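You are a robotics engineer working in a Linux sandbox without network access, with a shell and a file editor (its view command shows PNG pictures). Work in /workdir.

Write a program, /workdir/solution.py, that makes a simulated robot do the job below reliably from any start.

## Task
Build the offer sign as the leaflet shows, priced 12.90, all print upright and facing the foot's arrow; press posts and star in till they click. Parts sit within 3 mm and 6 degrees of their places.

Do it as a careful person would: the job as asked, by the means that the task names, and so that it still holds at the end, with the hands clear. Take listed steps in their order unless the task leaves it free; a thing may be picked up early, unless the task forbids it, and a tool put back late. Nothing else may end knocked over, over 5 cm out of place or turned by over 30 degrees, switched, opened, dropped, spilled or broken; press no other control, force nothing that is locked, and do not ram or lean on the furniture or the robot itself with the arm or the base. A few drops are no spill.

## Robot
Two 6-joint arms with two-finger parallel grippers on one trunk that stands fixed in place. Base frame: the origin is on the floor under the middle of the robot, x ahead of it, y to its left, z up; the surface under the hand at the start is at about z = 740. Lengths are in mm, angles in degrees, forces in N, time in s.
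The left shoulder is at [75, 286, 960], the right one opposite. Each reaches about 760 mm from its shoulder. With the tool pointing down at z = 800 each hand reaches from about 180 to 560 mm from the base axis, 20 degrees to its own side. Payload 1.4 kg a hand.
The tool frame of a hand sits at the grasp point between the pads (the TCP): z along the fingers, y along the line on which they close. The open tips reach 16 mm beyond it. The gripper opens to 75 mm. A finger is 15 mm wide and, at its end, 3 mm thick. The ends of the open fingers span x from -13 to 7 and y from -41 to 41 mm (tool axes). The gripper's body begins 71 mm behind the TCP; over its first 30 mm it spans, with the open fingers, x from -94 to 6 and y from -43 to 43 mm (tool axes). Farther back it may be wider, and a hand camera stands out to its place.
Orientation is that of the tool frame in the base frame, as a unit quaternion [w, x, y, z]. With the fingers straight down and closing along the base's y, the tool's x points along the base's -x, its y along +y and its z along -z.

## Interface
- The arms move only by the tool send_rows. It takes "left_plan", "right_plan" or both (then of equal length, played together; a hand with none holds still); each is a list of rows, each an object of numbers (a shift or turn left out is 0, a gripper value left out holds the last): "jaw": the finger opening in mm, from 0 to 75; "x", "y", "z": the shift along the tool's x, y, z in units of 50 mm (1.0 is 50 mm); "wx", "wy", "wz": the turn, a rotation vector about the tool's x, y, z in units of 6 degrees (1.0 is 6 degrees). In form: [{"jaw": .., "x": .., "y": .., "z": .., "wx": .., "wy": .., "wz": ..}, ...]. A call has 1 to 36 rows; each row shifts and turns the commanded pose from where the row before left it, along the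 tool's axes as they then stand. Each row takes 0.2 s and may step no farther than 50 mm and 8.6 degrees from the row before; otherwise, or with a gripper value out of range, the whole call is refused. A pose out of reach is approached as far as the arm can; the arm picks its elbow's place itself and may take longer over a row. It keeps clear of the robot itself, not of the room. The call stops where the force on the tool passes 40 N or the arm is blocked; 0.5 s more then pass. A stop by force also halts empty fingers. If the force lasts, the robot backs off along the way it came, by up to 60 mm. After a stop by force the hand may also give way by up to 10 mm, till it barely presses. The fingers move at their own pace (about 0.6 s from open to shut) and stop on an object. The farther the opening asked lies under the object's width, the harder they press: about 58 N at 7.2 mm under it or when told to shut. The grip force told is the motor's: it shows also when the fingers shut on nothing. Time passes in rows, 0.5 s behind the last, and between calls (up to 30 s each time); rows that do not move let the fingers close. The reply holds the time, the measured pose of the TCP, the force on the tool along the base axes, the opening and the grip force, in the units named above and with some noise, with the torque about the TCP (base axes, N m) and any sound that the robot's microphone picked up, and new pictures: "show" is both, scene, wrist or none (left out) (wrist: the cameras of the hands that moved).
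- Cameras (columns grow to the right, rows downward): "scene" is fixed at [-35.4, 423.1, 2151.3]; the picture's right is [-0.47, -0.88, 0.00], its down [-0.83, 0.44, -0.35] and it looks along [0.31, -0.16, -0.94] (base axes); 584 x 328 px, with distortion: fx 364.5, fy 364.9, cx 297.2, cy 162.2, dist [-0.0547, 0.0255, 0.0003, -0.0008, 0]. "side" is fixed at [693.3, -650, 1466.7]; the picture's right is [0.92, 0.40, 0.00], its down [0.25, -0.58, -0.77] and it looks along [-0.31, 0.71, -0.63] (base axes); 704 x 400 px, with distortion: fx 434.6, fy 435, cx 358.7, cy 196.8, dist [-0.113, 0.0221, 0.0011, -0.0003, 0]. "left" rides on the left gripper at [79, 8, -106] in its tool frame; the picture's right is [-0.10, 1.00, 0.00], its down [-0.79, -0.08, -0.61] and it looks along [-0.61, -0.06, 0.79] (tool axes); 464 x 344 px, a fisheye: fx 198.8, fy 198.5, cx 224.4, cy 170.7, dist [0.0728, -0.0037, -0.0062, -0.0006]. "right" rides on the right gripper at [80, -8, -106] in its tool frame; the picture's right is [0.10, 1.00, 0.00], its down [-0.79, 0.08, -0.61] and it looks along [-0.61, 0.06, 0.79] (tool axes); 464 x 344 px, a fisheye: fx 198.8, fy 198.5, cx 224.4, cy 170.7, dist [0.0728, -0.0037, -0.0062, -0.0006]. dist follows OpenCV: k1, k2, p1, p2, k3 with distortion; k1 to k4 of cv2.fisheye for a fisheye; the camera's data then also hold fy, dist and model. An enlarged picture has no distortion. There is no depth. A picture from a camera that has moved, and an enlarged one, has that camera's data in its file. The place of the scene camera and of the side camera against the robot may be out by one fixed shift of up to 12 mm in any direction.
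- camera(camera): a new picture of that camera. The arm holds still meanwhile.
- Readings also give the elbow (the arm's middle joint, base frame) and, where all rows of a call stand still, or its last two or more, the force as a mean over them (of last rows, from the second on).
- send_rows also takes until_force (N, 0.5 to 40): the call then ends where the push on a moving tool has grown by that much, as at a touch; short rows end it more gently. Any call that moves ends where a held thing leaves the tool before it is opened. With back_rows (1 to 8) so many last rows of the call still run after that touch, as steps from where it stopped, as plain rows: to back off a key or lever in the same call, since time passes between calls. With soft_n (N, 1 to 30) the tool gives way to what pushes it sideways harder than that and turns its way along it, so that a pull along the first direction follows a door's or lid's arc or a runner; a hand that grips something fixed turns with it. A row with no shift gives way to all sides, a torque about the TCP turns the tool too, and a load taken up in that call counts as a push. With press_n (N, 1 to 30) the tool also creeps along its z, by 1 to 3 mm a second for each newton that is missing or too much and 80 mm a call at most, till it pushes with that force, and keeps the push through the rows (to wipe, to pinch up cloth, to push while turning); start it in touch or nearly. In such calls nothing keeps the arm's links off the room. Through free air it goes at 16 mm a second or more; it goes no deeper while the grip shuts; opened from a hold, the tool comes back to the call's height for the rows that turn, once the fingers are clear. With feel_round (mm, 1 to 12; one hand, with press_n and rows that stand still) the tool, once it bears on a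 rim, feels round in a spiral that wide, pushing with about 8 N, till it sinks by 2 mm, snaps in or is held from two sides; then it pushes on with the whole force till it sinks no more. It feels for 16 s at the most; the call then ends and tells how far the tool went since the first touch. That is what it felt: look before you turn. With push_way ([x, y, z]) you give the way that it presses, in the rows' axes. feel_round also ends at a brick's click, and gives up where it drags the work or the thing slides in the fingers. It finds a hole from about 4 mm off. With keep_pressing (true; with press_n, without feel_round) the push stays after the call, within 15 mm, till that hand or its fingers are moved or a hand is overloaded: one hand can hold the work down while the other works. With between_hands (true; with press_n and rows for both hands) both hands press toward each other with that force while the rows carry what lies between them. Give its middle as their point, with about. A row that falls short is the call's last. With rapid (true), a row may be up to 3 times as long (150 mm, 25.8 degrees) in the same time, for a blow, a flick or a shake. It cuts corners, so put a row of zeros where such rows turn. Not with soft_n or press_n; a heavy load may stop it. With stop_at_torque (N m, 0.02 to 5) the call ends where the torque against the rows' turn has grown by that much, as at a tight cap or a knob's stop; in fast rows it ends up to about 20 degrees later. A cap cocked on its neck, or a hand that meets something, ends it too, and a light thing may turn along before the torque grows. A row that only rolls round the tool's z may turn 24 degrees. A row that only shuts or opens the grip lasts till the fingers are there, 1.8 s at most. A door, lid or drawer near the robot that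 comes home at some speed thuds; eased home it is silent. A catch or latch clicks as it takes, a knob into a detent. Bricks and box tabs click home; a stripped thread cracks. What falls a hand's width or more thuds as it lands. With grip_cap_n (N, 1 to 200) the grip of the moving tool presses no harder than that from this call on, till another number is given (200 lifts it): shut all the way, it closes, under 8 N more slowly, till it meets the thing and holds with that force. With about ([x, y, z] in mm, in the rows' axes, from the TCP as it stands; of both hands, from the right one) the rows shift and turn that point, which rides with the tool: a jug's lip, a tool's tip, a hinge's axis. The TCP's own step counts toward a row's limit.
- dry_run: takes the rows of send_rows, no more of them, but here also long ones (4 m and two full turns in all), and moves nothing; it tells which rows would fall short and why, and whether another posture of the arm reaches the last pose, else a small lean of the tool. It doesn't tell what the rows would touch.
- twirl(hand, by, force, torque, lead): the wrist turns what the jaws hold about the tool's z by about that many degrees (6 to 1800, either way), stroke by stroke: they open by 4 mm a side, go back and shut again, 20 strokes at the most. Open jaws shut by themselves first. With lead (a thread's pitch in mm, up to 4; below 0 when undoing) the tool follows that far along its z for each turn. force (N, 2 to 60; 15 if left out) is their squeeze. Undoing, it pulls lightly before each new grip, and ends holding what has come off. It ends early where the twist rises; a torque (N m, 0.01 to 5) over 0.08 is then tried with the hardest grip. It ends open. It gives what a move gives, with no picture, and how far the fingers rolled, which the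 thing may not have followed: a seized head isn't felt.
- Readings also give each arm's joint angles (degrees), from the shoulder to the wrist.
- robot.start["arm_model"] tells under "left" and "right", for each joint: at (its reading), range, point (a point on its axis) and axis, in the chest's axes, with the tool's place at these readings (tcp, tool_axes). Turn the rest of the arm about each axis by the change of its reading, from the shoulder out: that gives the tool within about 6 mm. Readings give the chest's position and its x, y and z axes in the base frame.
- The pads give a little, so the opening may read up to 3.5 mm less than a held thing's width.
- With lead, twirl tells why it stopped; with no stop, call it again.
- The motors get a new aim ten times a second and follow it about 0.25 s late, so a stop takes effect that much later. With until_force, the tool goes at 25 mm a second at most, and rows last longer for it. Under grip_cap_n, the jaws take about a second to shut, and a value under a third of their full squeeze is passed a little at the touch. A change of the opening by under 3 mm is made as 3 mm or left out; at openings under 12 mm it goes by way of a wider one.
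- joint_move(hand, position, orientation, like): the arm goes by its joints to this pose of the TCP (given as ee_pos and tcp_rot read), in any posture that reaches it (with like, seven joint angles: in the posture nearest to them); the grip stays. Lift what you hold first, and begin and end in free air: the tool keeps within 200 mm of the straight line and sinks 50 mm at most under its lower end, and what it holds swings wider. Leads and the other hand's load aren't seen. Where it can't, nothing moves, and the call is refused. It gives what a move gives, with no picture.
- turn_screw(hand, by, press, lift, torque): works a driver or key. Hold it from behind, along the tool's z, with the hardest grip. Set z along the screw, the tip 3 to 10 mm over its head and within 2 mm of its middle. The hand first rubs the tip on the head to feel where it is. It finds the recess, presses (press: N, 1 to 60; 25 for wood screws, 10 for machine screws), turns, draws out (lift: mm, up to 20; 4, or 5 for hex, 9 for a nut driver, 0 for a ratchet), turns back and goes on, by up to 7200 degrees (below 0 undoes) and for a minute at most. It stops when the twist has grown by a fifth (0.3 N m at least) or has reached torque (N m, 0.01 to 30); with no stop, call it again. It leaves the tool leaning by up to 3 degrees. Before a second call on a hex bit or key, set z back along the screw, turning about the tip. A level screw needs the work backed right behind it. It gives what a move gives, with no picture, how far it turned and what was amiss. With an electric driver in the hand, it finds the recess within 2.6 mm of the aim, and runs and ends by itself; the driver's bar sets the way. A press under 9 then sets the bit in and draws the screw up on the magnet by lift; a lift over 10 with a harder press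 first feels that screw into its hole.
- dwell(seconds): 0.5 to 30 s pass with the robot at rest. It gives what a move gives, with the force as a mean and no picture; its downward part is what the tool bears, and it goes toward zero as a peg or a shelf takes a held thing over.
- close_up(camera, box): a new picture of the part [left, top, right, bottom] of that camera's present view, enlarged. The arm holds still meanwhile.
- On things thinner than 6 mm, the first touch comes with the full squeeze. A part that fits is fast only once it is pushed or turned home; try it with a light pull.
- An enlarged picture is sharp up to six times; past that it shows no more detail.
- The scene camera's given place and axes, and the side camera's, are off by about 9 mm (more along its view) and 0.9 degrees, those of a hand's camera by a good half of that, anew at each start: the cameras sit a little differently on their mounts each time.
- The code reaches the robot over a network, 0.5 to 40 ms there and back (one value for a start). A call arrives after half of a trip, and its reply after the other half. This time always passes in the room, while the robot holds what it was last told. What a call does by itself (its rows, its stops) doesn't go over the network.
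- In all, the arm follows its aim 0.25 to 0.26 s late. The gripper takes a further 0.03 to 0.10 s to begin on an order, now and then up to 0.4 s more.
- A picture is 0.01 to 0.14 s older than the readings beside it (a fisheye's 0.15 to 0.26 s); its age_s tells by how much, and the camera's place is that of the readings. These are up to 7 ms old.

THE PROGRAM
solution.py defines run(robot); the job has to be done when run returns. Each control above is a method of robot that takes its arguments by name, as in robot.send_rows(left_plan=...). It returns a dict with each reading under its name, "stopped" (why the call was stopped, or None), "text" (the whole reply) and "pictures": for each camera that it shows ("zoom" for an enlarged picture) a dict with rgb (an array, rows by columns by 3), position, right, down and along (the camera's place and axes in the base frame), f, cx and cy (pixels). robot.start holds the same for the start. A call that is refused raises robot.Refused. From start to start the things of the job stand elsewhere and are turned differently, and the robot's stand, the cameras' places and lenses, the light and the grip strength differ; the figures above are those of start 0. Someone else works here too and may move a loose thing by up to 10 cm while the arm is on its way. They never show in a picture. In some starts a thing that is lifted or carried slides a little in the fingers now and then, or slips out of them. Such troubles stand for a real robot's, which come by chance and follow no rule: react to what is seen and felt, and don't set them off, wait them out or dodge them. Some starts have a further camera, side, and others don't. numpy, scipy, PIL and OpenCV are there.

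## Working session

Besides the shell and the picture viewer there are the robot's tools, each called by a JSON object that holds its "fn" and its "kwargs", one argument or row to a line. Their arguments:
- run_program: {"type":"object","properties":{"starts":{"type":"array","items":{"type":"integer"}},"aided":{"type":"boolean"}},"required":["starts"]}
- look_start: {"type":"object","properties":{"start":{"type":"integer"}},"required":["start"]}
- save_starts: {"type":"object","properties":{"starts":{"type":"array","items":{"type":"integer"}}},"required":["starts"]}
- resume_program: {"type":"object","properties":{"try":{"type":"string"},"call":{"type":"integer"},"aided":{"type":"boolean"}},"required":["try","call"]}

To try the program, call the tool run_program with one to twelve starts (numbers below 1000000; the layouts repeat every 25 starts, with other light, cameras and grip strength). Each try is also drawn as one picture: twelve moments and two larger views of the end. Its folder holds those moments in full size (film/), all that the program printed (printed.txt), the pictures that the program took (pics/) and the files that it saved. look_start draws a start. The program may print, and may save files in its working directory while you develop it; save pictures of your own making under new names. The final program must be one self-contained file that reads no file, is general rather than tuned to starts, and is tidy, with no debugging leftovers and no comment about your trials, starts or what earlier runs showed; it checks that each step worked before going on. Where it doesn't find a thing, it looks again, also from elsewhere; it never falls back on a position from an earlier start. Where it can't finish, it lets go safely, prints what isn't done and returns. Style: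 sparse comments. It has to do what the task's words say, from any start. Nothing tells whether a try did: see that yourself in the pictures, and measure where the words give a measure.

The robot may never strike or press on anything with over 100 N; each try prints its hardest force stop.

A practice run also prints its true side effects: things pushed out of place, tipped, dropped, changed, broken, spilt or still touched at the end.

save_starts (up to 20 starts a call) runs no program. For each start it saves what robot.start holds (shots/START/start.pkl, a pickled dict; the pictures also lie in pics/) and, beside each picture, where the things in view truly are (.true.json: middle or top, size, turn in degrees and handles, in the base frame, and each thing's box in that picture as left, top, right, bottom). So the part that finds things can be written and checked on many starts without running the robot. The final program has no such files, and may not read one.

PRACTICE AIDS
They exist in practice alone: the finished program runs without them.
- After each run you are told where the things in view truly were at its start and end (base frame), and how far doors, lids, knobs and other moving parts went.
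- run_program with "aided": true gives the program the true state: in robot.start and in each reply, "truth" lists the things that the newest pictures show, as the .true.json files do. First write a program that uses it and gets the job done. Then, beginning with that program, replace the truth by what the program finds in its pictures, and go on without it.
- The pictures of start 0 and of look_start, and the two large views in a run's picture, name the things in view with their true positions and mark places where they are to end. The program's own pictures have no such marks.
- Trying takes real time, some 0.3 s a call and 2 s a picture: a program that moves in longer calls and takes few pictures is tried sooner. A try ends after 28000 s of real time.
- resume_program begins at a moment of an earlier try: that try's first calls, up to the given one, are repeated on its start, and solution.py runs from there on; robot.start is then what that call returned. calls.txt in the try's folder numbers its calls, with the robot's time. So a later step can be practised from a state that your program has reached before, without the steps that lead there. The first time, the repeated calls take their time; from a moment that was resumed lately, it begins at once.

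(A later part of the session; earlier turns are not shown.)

{"fn": "run_program", "kwargs": {
  "starts": [100,101,102,103,104,105,106,107,108,109,110,112],
  "aided": true
}}

```text
start 100: the program ran to its end; ended at 1808 s after 994 calls; force stops 0; side effects: none; picture: runs/050_start100/film.png
truly, at the start (base frame, mm): sign foot middle [600.0, -85.0, 757.0], turned -161.0 degrees; name slat middle [457.0, 279.0, 769.0], turned -62.0 degrees; header slat middle [506.0, 306.0, 769.0], turned -62.0 degrees; price cassette middle [270.0, 434.0, 778.0], turned -92.0 degrees; figure nine tile middle [259.0, -129.0, 780.0], turned -76.0 degrees; figure one tile middle [293.0, -265.0, 780.0], turned -76.0 degrees; figure zero tile middle [321.0, -113.0, 780.0], turned -76.0 degrees; figure two tile middle [338.0, -181.0, 780.0], turned -76.0 degrees; top rail middle [384.0, 67.0, 749.0], turned -12.0 degrees; sign post middle [521.0, -327.0, 846.0], turned -121.0 degrees; sign post middle [563.0, -258.0, 846.0], turned -121.0 degrees; sale star middle [409.0, 253.0, 788.0], turned -62.0 degrees; figure seven tile middle [355.0, -249.0, 780.0], turned -76.0 degrees; figure five tile middle [276.0, -197.0, 780.0], turned -76.0 degrees; tile block middle [307.0, -189.0, 751.0], turned -76.0 degrees; slat block middle [457.0, 279.0, 750.0], turned -62.0 degrees
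truly, at the end (base frame, mm): sign foot middle [337.0, 40.0, 757.0], turned -152.0 degrees; name slat middle [337.0, 41.0, 795.0], turned -152.0 degrees; header slat middle [337.0, 40.0, 913.0], turned -152.0 degrees; price cassette middle [337.0, 40.0, 854.0], turned -152.0 degrees; figure nine tile middle [316.0, 29.0, 856.0], turned -152.0 degrees; figure one tile middle [395.0, 71.0, 856.0], turned -152.0 degrees; figure zero tile middle [278.0, 9.0, 856.0], turned -152.0 degrees; figure two tile middle [358.0, 51.0, 856.0], turned -152.0 degrees; top rail middle [337.0, 40.0, 945.0], turned -152.0 degrees; sign post middle [430.0, 90.0, 851.0], turned 29.0 degrees; sign post middle [243.0, -9.0, 851.0], turned 27.0 degrees; sale star middle [337.0, 40.0, 983.0], turned -153.0 degrees; end cap middle [299.0, -632.0, 751.0], turned -178.0 degrees
[290 644s] DROP name slat [ 451.6  189.8 1022.1]
[863 1580s] DROP star [411.6 230.5 900.1]
The sign is built.

start 101: the program ran to its end; ended at 1478 s after 838 calls; force stops 0; side effects: none; picture: runs/050_start101/film.png
truly, at the start (base frame, mm): sign foot middle [463.0, 50.0, 757.0], turned 78.0 degrees; name slat middle [522.0, 376.0, 769.0], turned -77.0 degrees; header slat middle [575.0, 389.0, 769.0], turned -77.0 degrees; price cassette middle [359.0, 323.0, 778.0], turned -77.0 degrees; figure nine tile middle [477.0, -215.0, 780.0], turned -87.0 degrees; figure one tile middle [484.0, -355.0, 780.0], turned -87.0 degrees; figure zero tile middle [541.0, -212.0, 780.0], turned -87.0 degrees; figure two tile middle [544.0, -281.0, 780.0], turned -87.0 degrees; top rail middle [314.0, 8.0, 749.0], turned -104.0 degrees; sign post middle [703.0, -273.0, 846.0], turned -127.0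 degrees; sign post middle [751.0, -208.0, 846.0], turned -127.0 degrees; sale star middle [468.0, 363.0, 788.0], turned -77.0 degrees; figure five tile middle [481.0, -285.0, 780.0], turned -87.0 degrees; tile block middle [513.0, -283.0, 751.0], turned -87.0 degrees; figure seven tile middle [548.0, -351.0, 780.0], turned -87.0 degrees; slat block middle [522.0, 376.0, 750.0], turned -77.0 degrees
truly, at the end (base frame, mm): sign foot middle [305.0, 101.0, 757.0], turned -93.0 degrees; name slat middle [305.0, 101.0, 795.0], turned -93.0 degrees; header slat middle [305.0, 101.0, 913.0], turned -93.0 degrees; price cassette middle [305.0, 102.0, 854.0], turned -93.0 degrees; figure nine tile middle [304.0, 78.0, 856.0], turned -93.0 degrees; figure one tile middle [309.0, 168.0, 856.0], turned -93.0 degrees; figure zero tile middle [301.0, 35.0, 856.0], turned -93.0 degrees; figure two tile middle [306.0, 126.0, 856.0], turned -94.0 degrees; top rail middle [305.0, 101.0, 945.0], turned -93.0 degrees; sign post middle [311.0, 207.0, 851.0], turned -93.0 degrees; sign post middle [299.0, -5.0, 851.0], turned -93.0 degrees; sale star middle [305.0, 101.0, 983.0], turned -93.0 degrees
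[197 438s] DROP post [498.5 114.1 904. ]
The sign is built.

start 102: the program ran to its end; ended at 2216 s after 1182 calls; force stops 0; side effects: none; picture: runs/050_start102/film.png
truly, at the start (base frame, mm): sign foot middle [467.0, 113.0, 757.0], turned 90.0 degrees; name slat middle [504.0, 426.0, 769.0], turned -100.0 degrees; header slat middle [558.0, 416.0, 769.0], turned -100.0 degrees; price cassette middle [357.0, 371.0, 778.0], turned -90.0 degrees; figure nine tile middle [443.0, -175.0, 780.0], turned -77.0 degrees; figure one tile middle [475.0, -311.0, 780.0], turned -77.0 degrees; figure zero tile middle [505.0, -160.0, 780.0], turned -77.0 degrees; figure two tile middle [521.0, -228.0, 780.0], turned -77.0 degrees; top rail middle [331.0, 98.0, 749.0], turned 79.0 degrees; sign post middle [669.0, -281.0, 846.0], turned -89.0 degrees; sign post middle [668.0, -201.0, 846.0], turned -89.0 degrees; sale star middle [449.0, 435.0, 788.0], turned -100.0 degrees; end cap middle [349.0, -632.0, 751.0], turned -178.0 degrees; end cap middle [409.0, -632.0, 751.0], turned -178.0 degrees; figure five tile middle [459.0, -243.0, 780.0], turned -77.0 degrees; figure seven tile middle [537.0, -296.0, 780.0], turned -77.0 degrees
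truly, at the end (base frame, mm): sign foot middle [353.0, 71.0, 757.0], turned 88.0 degrees; name slat middle [353.0, 71.0, 795.0], turned 88.0 degrees; header slat middle [353.0, 70.0, 913.0], turned 88.0 degrees; price cassette middle [353.0, 70.0, 854.0], turned 88.0 degrees; figure nine tile middle [353.0, 94.0, 856.0], turned 88.0 degrees; figure one tile middle [351.0, 3.0, 856.0], turned 88.0 degrees; figure zero tile middle [355.0, 137.0, 856.0], turned 88.0 degrees; figure two tile middle [352.0, 46.0, 856.0], turned 88.0 degrees; top rail middle [353.0, 70.0, 945.0], turned 88.0 degrees; sign post middle [350.0, -35.0, 851.0], turned -91.0 degrees; sign post middle [356.0, 177.0, 851.0], turned -91.0 degrees; sale star middle [353.0, 70.0, 983.0], turned 88.0 degrees
[323 674s] DROP price cassette [377.4 315.4 919.8]
[489 961s] DROP tile [421.4  -0.7 903.4]
The sign is built.

start 103: the program ran to its end; ended at 1954 s after 1046 calls; force stops 1, the hardest at 40 N; side effects: none; picture: runs/050_start103/film.png
truly, at the start (base frame, mm): sign foot middle [529.0, 158.0, 757.0], turned -24.0 degrees; name slat middle [547.0, 434.0, 769.0], turned -70.0 degrees; header slat middle [598.0, 452.0, 769.0], turned -70.0 degrees; price cassette middle [378.0, 407.0, 778.0], turned -76.0 degrees; figure nine tile middle [400.0, -184.0, 780.0], turned -79.0 degrees; figure one tile middle [427.0, -322.0, 780.0], turned -79.0 degrees; figure zero tile middle [463.0, -172.0, 780.0], turned -79.0 degrees; figure two tile middle [476.0, -241.0, 780.0], turned -79.0 degrees; top rail middle [637.0, -144.0, 749.0], turned -106.0 degrees; sign post middle [737.0, -314.0, 846.0], turned -99.0 degrees; sign post middle [749.0, -235.0, 846.0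], turned -99.0 degrees; sale star middle [495.0, 415.0, 788.0], turned -70.0 degrees; figure five tile middle [413.0, -253.0, 780.0], turned -79.0 degrees; tile block middle [445.0, -247.0, 751.0], turned -79.0 degrees; figure seven tile middle [490.0, -309.0, 780.0], turned -79.0 degrees
truly, at the end (base frame, mm): sign foot middle [401.0, 50.0, 757.0], turned -66.0 degrees; name slat middle [401.0, 50.0, 795.0], turned -67.0 degrees; header slat middle [402.0, 50.0, 913.0], turned -67.0 degrees; price cassette middle [401.0, 50.0, 854.0], turned -66.0 degrees; figure nine tile middle [411.0, 28.0, 856.0], turned -66.0 degrees; figure one tile middle [374.0, 111.0, 856.0], turned -66.0 degrees; figure zero tile middle [428.0, -11.0, 856.0], turned -66.0 degrees; figure two tile middle [392.0, 71.0, 856.0], turned -67.0 degrees; top rail middle [401.0, 50.0, 945.0], turned -66.0 degrees; sign post middle [359.0, 147.0, 851.0], turned 114.0 degrees; sign post middle [444.0, -47.0, 851.0], turned -66.0 degrees; sale star middle [401.0, 50.0, 983.0], turned -67.0 degrees
[171 398s] DROP post [614.    4.4 973.7]
[742 1401s] DROP header slat [574.1 324.5 859.4]
The sign is built.

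start 104: the program ran to its end; ended at 2020 s after 1044 calls; force stops 0; side effects: none; picture: runs/050_start104/film.png
truly, at the start (base frame, mm): sign foot middle [549.0, 43.0, 757.0], turned 147.0 degrees; name slat middle [468.0, 427.0, 769.0], turned -79.0 degrees; header slat middle [522.0, 437.0, 769.0], turned -79.0 degrees; price cassette middle [287.0, 373.0, 778.0], turned -87.0 degrees; figure nine tile middle [423.0, -150.0, 780.0], turned -88.0 degrees; figure one tile middle [428.0, -290.0, 780.0], turned -88.0 degrees; figure zero tile middle [487.0, -147.0, 780.0], turned -88.0 degrees; figure two tile middle [490.0, -217.0, 780.0], turned -88.0 degrees; top rail middle [293.0, -24.0, 749.0], turned 81.0 degrees; sign post middle [662.0, -312.0, 846.0], turned -57.0 degrees; sign post middle [618.0, -244.0, 846.0], turned -57.0 degrees; sale star middle [414.0, 416.0, 788.0], turned -79.0 degrees; end cap middle [349.0, -632.0, 751.0], turned -178.0 degrees; end cap middle [409.0, -632.0, 751.0], turned -178.0 degrees; figure seven tile middle [492.0, -287.0, 780.0], turned -88.0 degrees; figure five tile middle [426.0, -220.0, 780.0], turned -88.0 degrees
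truly, at the end (base frame, mm): sign foot middle [382.0, 65.0, 757.0], turned 140.0 degrees; name slat middle [382.0, 65.0, 795.0], turned 140.0 degrees; header slat middle [382.0, 66.0, 913.0], turned 140.0 degrees; price cassette middle [382.0, 64.0, 854.0], turned 140.0 degrees; figure nine tile middle [364.0, 80.0, 856.0], turned 140.0 degrees; figure one tile middle [433.0, 21.0, 856.0], turned 139.0 degrees; figure zero tile middle [332.0, 107.0, 856.0], turned 140.0 degrees; figure two tile middle [400.0, 49.0, 856.0], turned 140.0 degrees; top rail middle [401.0, 84.0, 761.0], turned 140.0 degrees; sign post middle [463.0, -3.0, 851.0], turned -40.0 degrees; sign post middle [301.0, 134.0, 851.0], turned 139.0 degrees; sale star middle [414.0, 416.0, 788.0], turned -79.0 degrees
[567 1036s] DROP top rail [404.3  94.9 963.9]
Had to stop: the top rail has fallen and is not to be found
Not done: top rail, star

start 105: the program ran to its end; ended at 1609 s after 904 calls; force stops 0; side effects: none; picture: runs/050_start105/film.png
truly, at the start (base frame, mm): sign foot middle [340.0, 16.0, 757.0], turned 43.0 degrees; name slat middle [480.0, 297.0, 769.0], turned -100.0 degrees; header slat middle [535.0, 288.0, 769.0], turned -100.0 degrees; price cassette middle [239.0, 313.0, 778.0], turned -96.0 degrees; figure nine tile middle [307.0, -181.0, 780.0], turned -105.0 degrees; figure one tile middle [270.0, -317.0, 780.0], turned -105.0 degrees; figure zero tile middle [369.0, -198.0, 780.0], turned -105.0 degrees; figure two tile middle [350.0, -266.0, 780.0], turned -105.0 degrees; top rail middle [555.0, -90.0, 749.0], turned 100.0 degrees; sign post middle [695.0, -253.0, 846.0], turned -64.0 degrees; sign post middle [659.0,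 -181.0, 846.0], turned -64.0 degrees; sale star middle [426.0, 306.0, 788.0], turned -100.0 degrees; figure five tile middle [288.0, -249.0, 780.0], turned -105.0 degrees; tile block middle [319.0, -257.0, 751.0], turned -105.0 degrees; figure seven tile middle [332.0, -333.0, 780.0], turned -105.0 degrees; slat block middle [480.0, 297.0, 750.0], turned -100.0 degrees
truly, at the end (base frame, mm): sign foot middle [362.0, 76.0, 757.0], turned -6.0 degrees; name slat middle [361.0, 76.0, 795.0], turned -6.0 degrees; header slat middle [361.0, 76.0, 913.0], turned -6.0 degrees; price cassette middle [362.0, 76.0, 854.0], turned -6.0 degrees; figure nine tile middle [387.0, 73.0, 856.0], turned -6.0 degrees; figure one tile middle [296.0, 83.0, 856.0], turned -6.0 degrees; figure zero tile middle [429.0, 69.0, 856.0], turned -6.0 degrees; figure two tile middle [338.0, 78.0, 856.0], turned -6.0 degrees; top rail middle [361.0, 77.0, 945.0], turned -6.0 degrees; sign post middle [256.0, 87.0, 851.0], turned -6.0 degrees; sign post middle [467.0, 65.0, 851.0], turned -6.0 degrees; sale star middle [361.0, 77.0, 983.0], turned -5.0 degrees; figure seven tile middle [332.0, -334.0, 780.0], turned -106.0 degrees; figure five tile middle [292.0, -250.0, 780.0], turned -106.0 degrees
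[333 670s] DROP tile [ 311.9 -273.9  888.9]
[606 1093s] DROP tile [ 336.8 -101.1  893.7]
The sign is built.

start 106: the program ran to its end; ended at 1743 s after 961 calls; force stops 0; side effects: none; picture: runs/050_start106/film.png
truly, at the start (base frame, mm): sign foot middle [546.0, -121.0, 757.0], turned 163.0 degrees; name slat middle [554.0, 270.0, 769.0], turned -94.0 degrees; header slat middle [609.0, 267.0, 769.0], turned -94.0 degrees; price cassette middle [436.0, 280.0, 778.0], turned -95.0 degrees; figure nine tile middle [425.0, -261.0, 780.0], turned -92.0 degrees; figure one tile middle [419.0, -401.0, 780.0], turned -92.0 degrees; figure zero tile middle [488.0, -264.0, 780.0], turned -92.0 degrees; figure two tile middle [485.0, -334.0, 780.0], turned -92.0 degrees; top rail middle [526.0, 63.0, 749.0], turned 8.0 degrees; sign post middle [643.0, -470.0, 846.0], turned -129.0 degrees; sign post middle [693.0, -408.0, 846.0], turned -129.0 degrees; sale star middle [499.0, 274.0, 788.0], turned -94.0 degrees; figure five tile middle [422.0, -331.0, 780.0], turned -92.0 degrees; figure seven tile middle [482.0, -404.0, 780.0], turned -92.0 degrees; slat block middle [554.0, 270.0, 750.0], turned -94.0 degrees; tile block middle [454.0, -332.0, 751.0], turned -92.0 degrees
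truly, at the end (base frame, mm): sign foot middle [440.0, -38.0, 757.0], turned -70.0 degrees; name slat middle [440.0, -38.0, 795.0], turned -70.0 degrees; header slat middle [440.0, -38.0, 913.0], turned -70.0 degrees; price cassette middle [439.0, -37.0, 854.0], turned -70.0 degrees; figure nine tile middle [447.0, -61.0, 856.0], turned -70.0 degrees; figure one tile middle [417.0, 25.0, 856.0], turned -70.0 degrees; figure zero tile middle [462.0, -100.0, 856.0], turned -70.0 degrees; figure two tile middle [431.0, -15.0, 856.0], turned -70.0 degrees; top rail middle [440.0, -37.0, 945.0], turned -70.0 degrees; sign post middle [404.0, 62.0, 851.0], turned -70.0 degrees; sign post middle [476.0, -137.0, 851.0], turned 110.0 degrees; sale star middle [440.0, -37.0, 983.0], turned -70.0 degrees
[126 296s] DROP post [ 545.1 -129.2  917.6]
[687 1252s] DROP header slat [581.1 174.5 846.1]
The sign is built.

start 107: the program ran to its end; ended at 1591 s after 873 calls; force stops 0; side effects: none; picture: runs/050_start107/film.png
truly, at the start (base frame, mm): sign foot middle [535.0, 142.0, 757.0], turned 51.0 degrees; name slat middle [539.0, 424.0, 769.0], turned -107.0 degrees; header slat middle [592.0, 408.0, 769.0], turned -107.0 degrees; price cassette middle [385.0, 451.0, 778.0], turned -85.0 degrees; figure nine tile middle [384.0, -116.0, 780.0], turned -93.0 degrees; figure one tile middle [376.0, -256.0, 780.0], turned -93.0 degrees; figure zero tile middle [448.0, -120.0, 780.0], turned -93.0 degrees; figure two tile middle [444.0, -190.0, 780.0], turned -93.0 degrees; top rail middle [340.0, 186.0, 749.0], turned -96.0 degrees; sign post middle [596.0, -130.0, 846.0], turned -71.0 degrees; sign post middle [569.0, -54.0, 846.0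], turned -71.0 degrees; sale star middle [487.0, 440.0, 788.0], turned -107.0 degrees; end cap middle [349.0, -582.0, 751.0], turned -178.0 degrees; figure seven tile middle [440.0, -260.0, 780.0], turned -93.0 degrees; end cap middle [409.0, -582.0, 751.0], turned -178.0 degrees; figure five tile middle [380.0, -186.0, 780.0], turned -93.0 degrees
truly, at the end (base frame, mm): sign foot middle [384.0, 55.0, 757.0], turned 155.0 degrees; name slat middle [384.0, 56.0, 795.0], turned 155.0 degrees; header slat middle [384.0, 55.0, 913.0], turned 155.0 degrees; price cassette middle [385.0, 54.0, 854.0], turned 155.0 degrees; figure nine tile middle [363.0, 64.0, 856.0], turned 155.0 degrees; figure one tile middle [445.0, 26.0, 856.0], turned 155.0 degrees; figure zero tile middle [325.0, 82.0, 856.0], turned 155.0 degrees; figure two tile middle [406.0, 44.0, 856.0], turned 155.0 degrees; top rail middle [384.0, 56.0, 945.0], turned 155.0 degrees; sign post middle [288.0, 100.0, 851.0], turned -25.0 degrees; sign post middle [480.0, 10.0, 851.0], turned -25.0 degrees; sale star middle [384.0, 56.0, 983.0], turned 156.0 degrees
[194 406s] DROP post [380.5  72.7 977.3]
[341 698s] DROP name slat [371.1 105.3 975.6]
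The sign is built.

start 108: the program ran to its end; ended at 1438 s after 805 calls; force stops 0; side effects: none; picture: runs/050_start108/film.png
truly, at the start (base frame, mm): sign foot middle [487.0, -2.0, 757.0], turned 169.0 degrees; name slat middle [461.0, 335.0, 769.0], turned -84.0 degrees; header slat middle [515.0, 341.0, 769.0], turned -84.0 degrees; price cassette middle [346.0, 300.0, 778.0], turned -89.0 degrees; figure nine tile middle [342.0, -193.0, 780.0], turned -101.0 degrees; figure one tile middle [315.0, -331.0, 780.0], turned -101.0 degrees; figure zero tile middle [405.0, -205.0, 780.0], turned -101.0 degrees; figure two tile middle [391.0, -274.0, 780.0], turned -101.0 degrees; top rail middle [281.0, 301.0, 749.0], turned 95.0 degrees; sign post middle [568.0, -335.0, 846.0], turned -90.0 degrees; sign post middle [568.0, -255.0, 846.0], turned -90.0 degrees; sale star middle [406.0, 329.0, 788.0], turned -84.0 degrees; figure five tile middle [329.0, -262.0, 780.0], turned -101.0 degrees; tile block middle [360.0, -268.0, 751.0], turned -101.0 degrees; figure seven tile middle [378.0, -343.0, 780.0], turned -101.0 degrees; post block middle [568.0, -295.0, 757.0], turned -90.0 degrees
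truly, at the end (base frame, mm): sign foot middle [424.0, 30.0, 757.0], turned 143.0 degrees; name slat middle [424.0, 30.0, 795.0], turned 143.0 degrees; header slat middle [424.0, 30.0, 913.0], turned 143.0 degrees; price cassette middle [424.0, 30.0, 854.0], turned 143.0 degrees; figure nine tile middle [404.0, 43.0, 856.0], turned 143.0 degrees; figure one tile middle [478.0, -10.0, 856.0], turned 143.0 degrees; figure zero tile middle [372.0, 70.0, 856.0], turned 143.0 degrees; figure two tile middle [444.0, 15.0, 856.0], turned 143.0 degrees; top rail middle [424.0, 31.0, 945.0], turned -37.0 degrees; sign post middle [339.0, 94.0, 851.0], turned -37.0 degrees; sign post middle [509.0, -34.0, 851.0], turned -38.0 degrees; sale star middle [424.0, 31.0, 983.0], turned 143.0 degrees
[315 590s] DROP price cassette [437.1 193.3 938.1]
[658 1173s] DROP top rail [371.2 260.4 940.1]
The sign is built.

start 109: the program ran to its end; ended at 1675 s after 913 calls; force stops 0; side effects: none; picture: runs/050_start109/film.png
truly, at the start (base frame, mm): sign foot middle [540.0, 65.0, 757.0], turned 58.0 degrees; name slat middle [478.0, 427.0, 769.0], turned -65.0 degrees; header slat middle [528.0, 450.0, 769.0], turned -65.0 degrees; price cassette middle [304.0, 296.0, 778.0], turned -84.0 degrees; figure nine tile middle [400.0, -184.0, 780.0], turned -62.0 degrees; figure one tile middle [465.0, -308.0, 780.0], turned -62.0 degrees; figure zero tile middle [457.0, -154.0, 780.0], turned -62.0 degrees; figure two tile middle [490.0, -216.0, 780.0], turned -62.0 degrees; top rail middle [385.0, 120.0, 749.0], turned -91.0 degrees; sign post middle [748.0, -204.0, 846.0], turned -58.0 degrees; sign post middle [705.0, -137.0, 846.0], turned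 -58.0 degrees; sale star middle [428.0, 404.0, 788.0], turned -65.0 degrees; figure five tile middle [433.0, -246.0, 780.0], turned -62.0 degrees; tile block middle [461.0, -231.0, 751.0], turned -62.0 degrees; figure seven tile middle [522.0, -278.0, 780.0], turned -62.0 degrees; slat block middle [478.0, 427.0, 750.0], turned -65.0 degrees
truly, at the end (base frame, mm): sign foot middle [417.0, 48.0, 757.0], turned 1.0 degrees; name slat middle [416.0, 48.0, 795.0], turned 1.0 degrees; header slat middle [417.0, 48.0, 913.0], turned 1.0 degrees; price cassette middle [416.0, 48.0, 854.0], turned 1.0 degrees; figure nine tile middle [440.0, 47.0, 856.0], turned 1.0 degrees; figure one tile middle [349.0, 46.0, 856.0], turned 1.0 degrees; figure zero tile middle [483.0, 49.0, 856.0], turned 1.0 degrees; figure two tile middle [392.0, 47.0, 856.0], turned 2.0 degrees; top rail middle [416.0, 49.0, 945.0], turned 1.0 degrees; sign post middle [311.0, 46.0, 851.0], turned 2.0 degrees; sign post middle [523.0, 50.0, 851.0], turned 2.0 degrees; sale star middle [416.0, 49.0, 983.0], turned 1.0 degrees
[435 813s] DROP tile [437.5 -20.4 932.9]
[778 1432s] DROP star [ 434.8  121.7 1015.6]
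The sign is built.

start 110: the program ran to its end; ended at 2026 s after 1105 calls; force stops 0; side effects: none; picture: runs/050_start110/film.png
truly, at the start (base frame, mm): sign foot middle [545.0, 202.0, 757.0], turned 86.0 degrees; name slat middle [387.0, 280.0, 769.0], turned -92.0 degrees; header slat middle [442.0, 278.0, 769.0], turned -92.0 degrees; price cassette middle [278.0, 302.0, 778.0], turned -89.0 degrees; figure nine tile middle [295.0, -160.0, 780.0], turned -78.0 degrees; figure one tile middle [324.0, -297.0, 780.0], turned -78.0 degrees; figure zero tile middle [357.0, -146.0, 780.0], turned -78.0 degrees; figure two tile middle [372.0, -215.0, 780.0], turned -78.0 degrees; top rail middle [496.0, -155.0, 749.0], turned 77.0 degrees; sign post middle [623.0, -336.0, 846.0], turned -102.0 degrees; sign post middle [640.0, -258.0, 846.0], turned -102.0 degrees; sale star middle [332.0, 282.0, 788.0], turned -92.0 degrees; figure seven tile middle [387.0, -283.0, 780.0], turned -78.0 degrees; slat block middle [387.0, 280.0, 750.0], turned -92.0 degrees; figure five tile middle [309.0, -228.0, 780.0], turned -78.0 degrees; tile block middle [341.0, -222.0, 751.0], turned -78.0 degrees
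truly, at the end (base frame, mm): sign foot middle [397.0, 56.0, 757.0], turned 3.0 degrees; name slat middle [396.0, 56.0, 795.0], turned 3.0 degrees; header slat middle [396.0, 56.0, 913.0], turned 3.0 degrees; price cassette middle [396.0, 56.0, 854.0], turned 3.0 degrees; figure nine tile middle [420.0, 58.0, 856.0], turned 3.0 degrees; figure one tile middle [330.0, 53.0, 856.0], turned 3.0 degrees; figure zero tile middle [462.0, 60.0, 856.0], turned 3.0 degrees; figure two tile middle [372.0, 55.0, 856.0], turned 3.0 degrees; top rail middle [397.0, 57.0, 945.0], turned 3.0 degrees; sign post middle [291.0, 50.0, 851.0], turned 3.0 degrees; sign post middle [503.0, 62.0, 851.0], turned 4.0 degrees; sale star middle [397.0, 57.0, 983.0], turned 4.0 degrees
[238 480s] DROP name slat [ 386.   143.3 1016.8]
[913 1699s] DROP top rail [524.7 -38.  939.7]
The sign is built.

start 112: the program ran to its end; ended at 2657 s after 1445 calls; force stops 0; side effects: none; picture: runs/050_start112/film.png
truly, at the start (base frame, mm): sign foot middle [723.0, -119.0, 757.0], turned 173.0 degrees; name slat middle [495.0, 272.0, 769.0], turned -85.0 degrees; header slat middle [550.0, 278.0, 769.0], turned -85.0 degrees; price cassette middle [376.0, 324.0, 778.0], turned -95.0 degrees; figure nine tile middle [385.0, -121.0, 780.0], turned -89.0 degrees; figure one tile middle [388.0, -261.0, 780.0], turned -89.0 degrees; figure zero tile middle [449.0, -120.0, 780.0], turned -89.0 degrees; figure two tile middle [450.0, -190.0, 780.0], turned -89.0 degrees; top rail middle [399.0, 44.0, 749.0], turned 173.0 degrees; sign post middle [590.0, -434.0, 846.0], turned -64.0 degrees; sign post middle [555.0, -362.0, 846.0], turned -64.0 degrees; sale star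 middle [441.0, 267.0, 788.0], turned -85.0 degrees; figure five tile middle [386.0, -191.0, 780.0], turned -89.0 degrees; figure seven tile middle [452.0, -260.0, 780.0], turned -89.0 degrees; tile block middle [418.0, -191.0, 751.0], turned -89.0 degrees; slat block middle [495.0, 272.0, 750.0], turned -85.0 degrees
truly, at the end (base frame, mm): sign foot middle [399.0, 44.0, 757.0], turned 158.0 degrees; name slat middle [399.0, 44.0, 795.0], turned 158.0 degrees; header slat middle [400.0, 44.0, 913.0], turned 158.0 degrees; price cassette middle [400.0, 43.0, 854.0], turned 158.0 degrees; figure nine tile middle [378.0, 52.0, 856.0], turned 158.0 degrees; figure one tile middle [461.0, 18.0, 856.0], turned 159.0 degrees; figure zero tile middle [338.0, 68.0, 856.0], turned 158.0 degrees; figure two tile middle [422.0, 34.0, 856.0], turned 158.0 degrees; top rail middle [399.0, 45.0, 945.0], turned 158.0 degrees; sign post middle [498.0, 5.0, 851.0], turned -21.0 degrees; sign post middle [301.0, 83.0, 851.0], turned -21.0 degrees; sale star middle [399.0, 45.0, 983.0], turned 159.0 degrees
[201 473s] DROP post [ 584.8 -160.9  900.6]
[821 1503s] DROP tile [351.    0.5 932.7]
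The sign is built.
```

```bash
cd /workdir && ls && wc -l src/*.py && ls runs | tail -15
```

```text
an1.py
an2.py
an3.py
an4.py
an5.py
ck.py
dev.py
e1.py
ed.py
ex
fin.py
lay.py
lg.sh
meas.py
meas2.py
meas3.py
mk.py
mock.py
mont.py
p1.py
p10.py
p11.py
p12.py
p2.py
p3.py
p4.py
p5.py
p6.py
p7.py
p8.py
p9.py
pics
plot.py
runs
shots
solution.py
src
src_037
src_040
src_042
src_049
src_050
start0
t.py
t10.py
t11.py
t12.py
t13.py
t14.py
t15.py
t16.py
t17.py
t18.py
t19.py
t2.py
t20.py
t3.py
t4.py
t5.py
t6.py
t7.py
t8.py
t9.py
v
   117 src/a_geom.py
   172 src/b_shapes.py
   283 src/c_fit.py
   253 src/d_find.py
    82 src/dbg.py
   264 src/e_arm.py
    38 src/exp0.py
   271 src/f_cell.py
   572 src/g_plan.py
   159 src/h_job.py
   391 src/i_build.py
   295 src/j_rescue.py
     9 src/k_run.py
    42 src/kin0.py
  2948 total
049_start84
049_start85
049_start86
050_start100
050_start101
050_start102
050_start103
050_start104
050_start105
050_start106
050_start107
050_start108
050_start109
050_start110
050_start112
```

```bash
cd /workdir && cat src/d_find.py
```

```text
# ---------------------------------------------------------------- finding things on the table

CELL = 4.0
GRID = np.stack(np.meshgrid(np.arange(0, 1100, CELL), np.arange(-720, 840, CELL), indexing='ij'), axis=-1)
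RIM = 65


def look_up(chart, P):
    cells = np.clip(np.rint((P[..., :2] - GRID[0, 0]) / CELL).astype(int), 0, np.array(chart.shape) - 1)
    return chart[cells[..., 0], cells[..., 1]]


def inset(outline, P):
    """How far inside a convex outline points lie."""
    return -(P[..., :2] @ outline[:, :2].T + outline[:, 2]).max(-1)


class Plan:
    """Pictures redrawn as maps of the table: at a given height, from -1 (not that colour) to 1, or 0 if unseen."""

    def __init__(self, views, hands):
        self.views, self.layers, self.clear = views, {}, []
        for view in views:
            uv = np.stack(np.meshgrid(*[np.arange(0, n, 4) for n in view.size]), axis=-1)
            free = np.isinf(cast(view.camera.pose[:3, 3], view.rays(uv.reshape(-1, 2)), hands)[0])
            free = cv2.erode(free.reshape(uv.shape[:2]).astype(np.float32), np.ones((5, 5)))
            self.clear.append(cv2.resize(free, tuple(view.size.tolist())))

    def layer(self, colour, height):
        if (colour, height) not in self.layers:
            total, seen = 0, 0
            for view, clear in zip(self.views, self.clear):
                uv, depth = view.project(np.dstack([GRID, np.full(GRID.shape[:2], TABLE + height)]))
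                uv = np.clip(uv, -9, 999)
                weight = (view.inside(uv) & (depth > 20)) * sample(clear, uv)
                total, seen = total + weight * (2 * sample(view.mask(colour), uv) - 1), seen + weight
            self.layers[colour, height] = cv2.GaussianBlur((total / np.maximum(seen, 1)).astype(np.float32), (0, 0), 0.7)
        return self.layers[colour, height]

    def table(self):
        """The outline of as much of the table as is in view."""
        teal = cv2.erode((self.layer('table', 0) > 0.5).astype(np.uint8), np.ones((3, 3)))
        count, labels, stats, _ = cv2.connectedComponentsWithStats(teal)
        areas = stats[1:, cv2.CC_STAT_AREA]
        if count < 2 or areas.max() < 400:
            raise Trouble('the table is not in view')
        hull = ConvexHull(GRID[np.isin(labels, 1 + np.flatnonzero(areas > 0.2 * areas.max()))]).equations
        return hull - [0, 0, CELL]

    def candidates(self, family, others, within=None):
        """The best poses, clear of other things, for a thing and the parts that stand in it; with their scores."""
        spots = [(colour, apply(inv(family[0].pose) @ f.pose, p)) for f in family for colour, p in f.shape.spots]
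        colours = [colour for colour, _ in spots]
        weights = np.array([colours.count(c) ** -0.5 for c in colours])
        layers = [self.layer(c, round(p[2] / 10) * 10) * np.float32(w) for (c, p), w in zip(spots, weights / weights.sum())]
        places, yaws = GRID[RIM // 2:-RIM // 2, RIM // 2:-RIM // 2], np.arange(0, 360, 4)
        rows, columns = places.shape[:2]
        layers, scores = [np.pad(layer, RIM) for layer in layers], np.zeros((len(yaws), rows, columns), np.float32)
        for score, yaw in zip(scores, yaws):
            offsets = np.rint(apply(turn(z=yaw), [p for _, p in spots])[:, :2] / CELL).astype(int) + RIM + RIM // 2
            for layer, (i, j) in zip(layers, offsets):
                score += layer[i:i + rows, j:j + columns]
        scores[:, inset(self.table(), places) < 5] = -1
        for other in others:
            scores[:, np.all(np.abs(apply(inv(other.pose), np.dstack([places, np.full((rows, columns), TABLE)]))
                                    - other.shape.boxes[0][0])[..., :2] < other.shape.boxes[0][1][:2] + 6, axis=2)] = -1
        if within:
            scores[:, np.linalg.norm(places - family[0].pose[:2, 3], axis=2) > within] = -1
        found = []
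        for _ in range(4):
            k, i, j = np.unravel_index(scores.argmax(), scores.shape)
            found.append((float(scores[k, i, j]), flat(*places[i, j], yaws[k])))
            scores[np.abs(wrap(yaws - yaws[k])) < 40, max(i - 15, 0):i + 15, max(j - 15, 0):j + 15] = -1
        return found

    def find(self, family, others, within=None):
        """The candidate that colours and fitted edges bear out best, or None."""
        thing, before, best = family[0], family[0].local, (0.9, None)
        found = self.candidates(family, others, within)
        for score, thing.local in found:
            if score > max(found[0][0] - 0.4, 0.25):
                belief = Belief()
                belief.loosen(thing, (5, 5, 0, 0, 0, 2.5))
                rating = score + Fit(belief, [(view, family) for view in self.views], family, 150).support(*family)
                if rating > best[0]:
                    best = rating, thing.local
        thing.local = before
        return best[1]


class Print:
    """How dark a face is, on a grid from its top left corner; light: what red, green and blue count for."""

    def __init__(self, corner, cell, rows, light=(0.33, 0.33, 0.33)):
        self.corner, self.cell, self.light = corner, cell, np.array(light)
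        self.grid = np.array([[int(c) for c in row] for row in rows.split()])

    def match(self, view, M, scene=()):
        """How well a view bears out this print on a part at this pose; 1 at best."""
        (rows, columns), cell, face = self.grid.shape, self.cell, M @ self.corner
        x, z = np.meshgrid(np.arange(-1.5, columns * cell + 2), -np.arange(-1.5, rows * cell + 2))
        P, eye = apply(face, np.dstack([x, 0 * x, z])), view.camera.pose[:3, 3]
        middles = P[2 + cell // 2:-2:cell, 2 + cell // 2:-2:cell].reshape(-1, 3)
        length = np.linalg.norm(middles - eye, axis=1)
        rays = (middles - eye) / length[:, None]
        seen = (rays @ face[:3, 1] > min(1.3 / cell, 0.3)) & view.inside(view.project(middles)[0]) & (cast(eye, rays, scene)[0] > length - 2)
        dark = -sample(view.tone, view.project(P)[0]) @ self.light
        patches = np.array([dark[i:i + rows * cell, j:j + columns * cell].reshape(rows, cell, columns, cell).mean((1, 3)).ravel()[seen]
                            for i in range(5) for j in range(5)])
        if seen.mean() < 0.5 or np.ptp(patches, axis=1).min() < 8 or not np.ptp(self.grid.ravel()[seen]):
            return 0.0
        return float(np.corrcoef(self.grid.ravel()[seen], patches)[0, 1:].max())


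FIGURES = {figure: Print(shift(-14, -2.5, 56), 4, rows) for figure, rows in {
    '0': '0045300 0674740 1820480 2810391 3810391 2810391 1830581 0575841 0145311',
    '1': '0026300 0589500 0419500 0008500 0007500 0007500 0007500 1558752 1344442',
    '2': '0145400 0763770 1410380 0000770 0016820 0177100 1771000 3986662 2444442',
    '5': '0455550 0974440 0940000 0856620 1653571 0000273 1310272 1664661 0144310',
    '7': '0554451 0444581 0000560 0003810 0008500 0039200 0068000 1186000 1143100',
    '9': '0156400 1874850 3910490 3810381 1643561 0143361 0210460 1554630 0244200'}.items()}
NAME_PRINT = Print(shift(-70, -2.5, 39), 5, """
    0003430344003314324231334000 0003632665347364437573555100 0013633675155044928673676000 0001502664353644434241534100
    1110000000000000000000000011 4334343332144434444424344334 3433423222133222223222222323""")
HEADER_PRINT = Print(shift(-70, -2.5, 36), 5, """
    9977786868787888888899999999 5621140316333888334344844334 2720131212023599441124911232
    2622241114333899441131910332 5532153617233899664454944534 9888687868687999999889999999""")
CASSETTE_STRIPE = Print(shift(-42, -9, 21), 7, '999999999999 999999999999 000000000000', (0.35, 0, -0.35))
RAIL_SLOT = Print(shift(-27, 9, 18) @ turn(x=-90), 3, '000000000000000000 ' * 2 + '000299999999992000 ' * 2 + '000000000000000000 ' * 2)


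def read_figure(view, M):
    """How well the likeliest figure matches a tile at this pose, and that figure."""
    return max((glyph.match(view, M), figure) for figure, glyph in FIGURES.items())


# ---------------------------------------------------------------- finding a part that has fallen, however it lies

SIDES = Rotation.create_group('O').as_matrix()


def middle_of(shape):
    corners = np.concatenate(shape.corners)
    return (corners.min(0) + corners.max(0)) / 2


@functools.cache
def filling(shape):
    """Points spread evenly through a shape, from its middle."""
    corners = np.concatenate(shape.corners)
    P = np.random.default_rng(0).uniform(corners.min(0), corners.max(0), (6000, 3))
    P = P[np.any([(P @ planes[:, :3].T + planes[:, 3]).max(1) < -0.6 for planes in shape.planes], axis=0)] - middle_of(shape)
    chosen, distance = [], np.linalg.norm(P, axis=1)
    for _ in range(70):
        chosen.append(P[distance.argmax()])
        distance = np.minimum(distance, np.linalg.norm(P - chosen[-1], axis=1))
    return np.array(chosen)


def laid(shape, M):
    """The nearest pose in which a shape rests on the table on one of its sides."""
    up = M[2, :3] * (np.abs(M[2, :3]) == np.abs(M[2, :3]).max())
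    up = M[:3, :3] @ up / norm(up)
    axis = cross(up, EZ)
    M = turn(*axis / (norm(axis) + 1e-9) * np.arccos(min(up[2], 1)) / DEG, about=apply(M, middle_of(shape))) @ M
    return shift(z=TABLE - apply(M, np.concatenate(shape.corners))[:, 2].min()) @ M


class Hull:
    """Where views show something of a shape's colour that the known things do not account for."""

    def __init__(self, shape, things, table):
        self.shape, self.table, self.sights, self.rng = shape, table, [], np.random.default_rng(0)
        self.heights, self.barred = np.full(GRID.shape[:2], TABLE), inset(table, GRID) < 0
        for thing in things:
            local = apply(inv(thing.pose), np.dstack([GRID, np.full(GRID.shape[:2], TABLE)]))[..., :2]
            for middle, half in thing.shape.boxes:
                under = np.all(np.abs(local - middle[:2]) < half[:2] - 0.4, axis=2)
                if thing.shape is LEAFLET:
                    self.barred |= under
                else:
                    self.heights[under] = np.maximum(self.heights[under], apply(thing.pose, middle)[2] + half[2])

    def add(self, view, scene):
        """Turns a view into a map from -1 (the part is not there) over 0 (it cannot be told) to 1."""
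        colour, eye = self.shape.colours[0], view.camera.pose[:3, 3]
        uv = np.stack(np.meshgrid(*[np.arange(0, n, 2) for n in view.size]), axis=-1)
        rays = view.rays(uv.reshape(-1, 2))
        depth, owner, expected = cast(eye, rays, scene)
        bare = np.isinf(depth) & (inset(self.table, eye + rays * ((TABLE - eye[2]) / np.minimum(rays[:, 2:], -1e-6))) > 4)
        plain = np.array([f.shape not in (LEAFLET, NAME, HEADER, TILE, STAR) for f in scene])[owner] * expected
        behind = {name: (bare if name == 'table' else plain == COLOURS.index(name)).reshape(uv.shape[:2]).astype(np.uint8)
                  for name in ('table', 'wood', 'dark') if name != colour}
        kernel = np.ones((2 * int(view.f / 400 + 1.5) + 1,) * 2)
        telling = cv2.erode(sum(behind.values()), kernel)
        strange = 1 - np.max([view.mask(name)[::2, ::2] * cv2.dilate(there, kernel) for name, there in behind.items()], axis=0)
        if colour:
            own = cv2.morphologyEx(view.mask(colour), cv2.MORPH_CLOSE, kernel)[::2, ::2]
        else:  # metal only mirrors, and may mirror the table
            edges = cv2.morphologyEx(view.tone[::2, ::2], cv2.MORPH_GRADIENT, np.ones((2, 2))).max(2)
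            own = np.maximum(strange, 0.7 * cv2.morphologyEx(ramp(edges, 5, 9), cv2.MORPH_CLOSE, kernel) * behind['table'])
        vote = 2 * np.maximum(own, 0.75 * strange * telling) - 1
        far = np.minimum(depth, 1e4) * (rays @ view.camera.pose[:3, 2])
        self.sights.append((view, np.dstack([np.minimum(vote, telling), far.reshape(uv.shape[:2])]).astype(np.float32)))

    def vote(self, P):
        total, weight = 0, 0.4
        for view, maps in self.sights:
            uv, depth = view.project(P)
            vote, far = np.moveaxis(sample(maps, np.clip(uv / 2, -9, 999)), -1, 0)
            share = view.inside(uv) * (depth > 20) * (depth < far + 3) * np.minimum(view.f / np.maximum(depth, 20), 2) ** 0.5
            total, weight = total + share * vote, weight + share
        return total / weight

    def rate(self, poses):
        return self.vote(spread(poses, filling(self.shape) + middle_of(self.shape))).mean(1)

    def seeds(self):
        """Places, far apart, where the views agree that there is something."""
        grid, under = GRID[::2, ::2], self.heights[::2, ::2]
        votes = np.max([self.vote(np.dstack([grid, under + z])) for z in (3, 12, 22, 40, 70, 120, 170)], axis=0)
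        votes, places = cv2.GaussianBlur(np.where(self.barred[::2, ::2], -0.3, np.maximum(votes, -0.1)), (0, 0), 1.5), []
        while len(places) < 4:
            places.append(grid.reshape(-1, 2)[votes.argmax()])
            votes[np.linalg.norm(grid - places[-1], axis=2) < 80] = -1
        return places

    def rest(self, place):
        """The score and pose, resting on whatever is near this place, that the views bear out best."""
        def dropped(R, xy):
            P = np.einsum('nij,kj->nki', R, filling(self.shape)) + np.c_[xy, np.zeros(len(xy))][:, None]
            z = (look_up(self.heights, P) - P[..., 2]).max(1) + 0.7
            poses = np.tile(np.eye(4), (len(R), 1, 1))
            poses[:, :3, :3], poses[:, :3, 3] = R, np.c_[xy, z]
            return poses, self.rate(poses @ shift(*-middle)) - 0.001 * (z - TABLE) - look_up(self.barred, xy)

        def turns(vectors):
            return Rotation.from_rotvec(vectors * DEG).as_matrix()

        rng, middle, count = self.rng, middle_of(self.shape), 2500
        tall = np.ptp(filling(self.shape) @ SIDES[:, 2].T, axis=0)
        R = SIDES[rng.choice(24, count, p=(1 / tall) / (1 / tall).sum())]
        R = turns(rng.normal(0, 20, (count, 3)) * rng.integers(2, size=(count, 1))) @ turns(rng.uniform(0, 360, (count, 1)) * EZ) @ R
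        inside = filling(self.shape)[rng.integers(70, size=count)]
        poses, scores = dropped(R, place + rng.normal(0, 6, (count, 2)) - np.einsum('nij,nj->ni', R, inside)[:, :2])
        for keep in np.geomspace(200, 10, 22).astype(int):
            best = np.argsort(-scores)[:keep]
            parents, size = poses[rng.choice(best, 400)], np.exp(rng.uniform(-1.2, 2.6, (400, 1)))
            change = rng.normal(size=(400, 3)) * size * np.where(rng.random((400, 1)) < 0.6, EZ, 1)
            flips = np.where(rng.random((400, 1, 1)) < 0.2, SIDES[rng.integers(24, size=400)], np.eye(3))
            more = dropped(turns(change) @ parents[:, :3, :3] @ flips, parents[:, :2, 3] + rng.normal(size=(400, 2)) * size)
            poses, scores = np.r_[poses[best], more[0]], np.r_[scores[best], more[1]]
        return float(scores.max()), poses[scores.argmax()] @ shift(*-middle)
```

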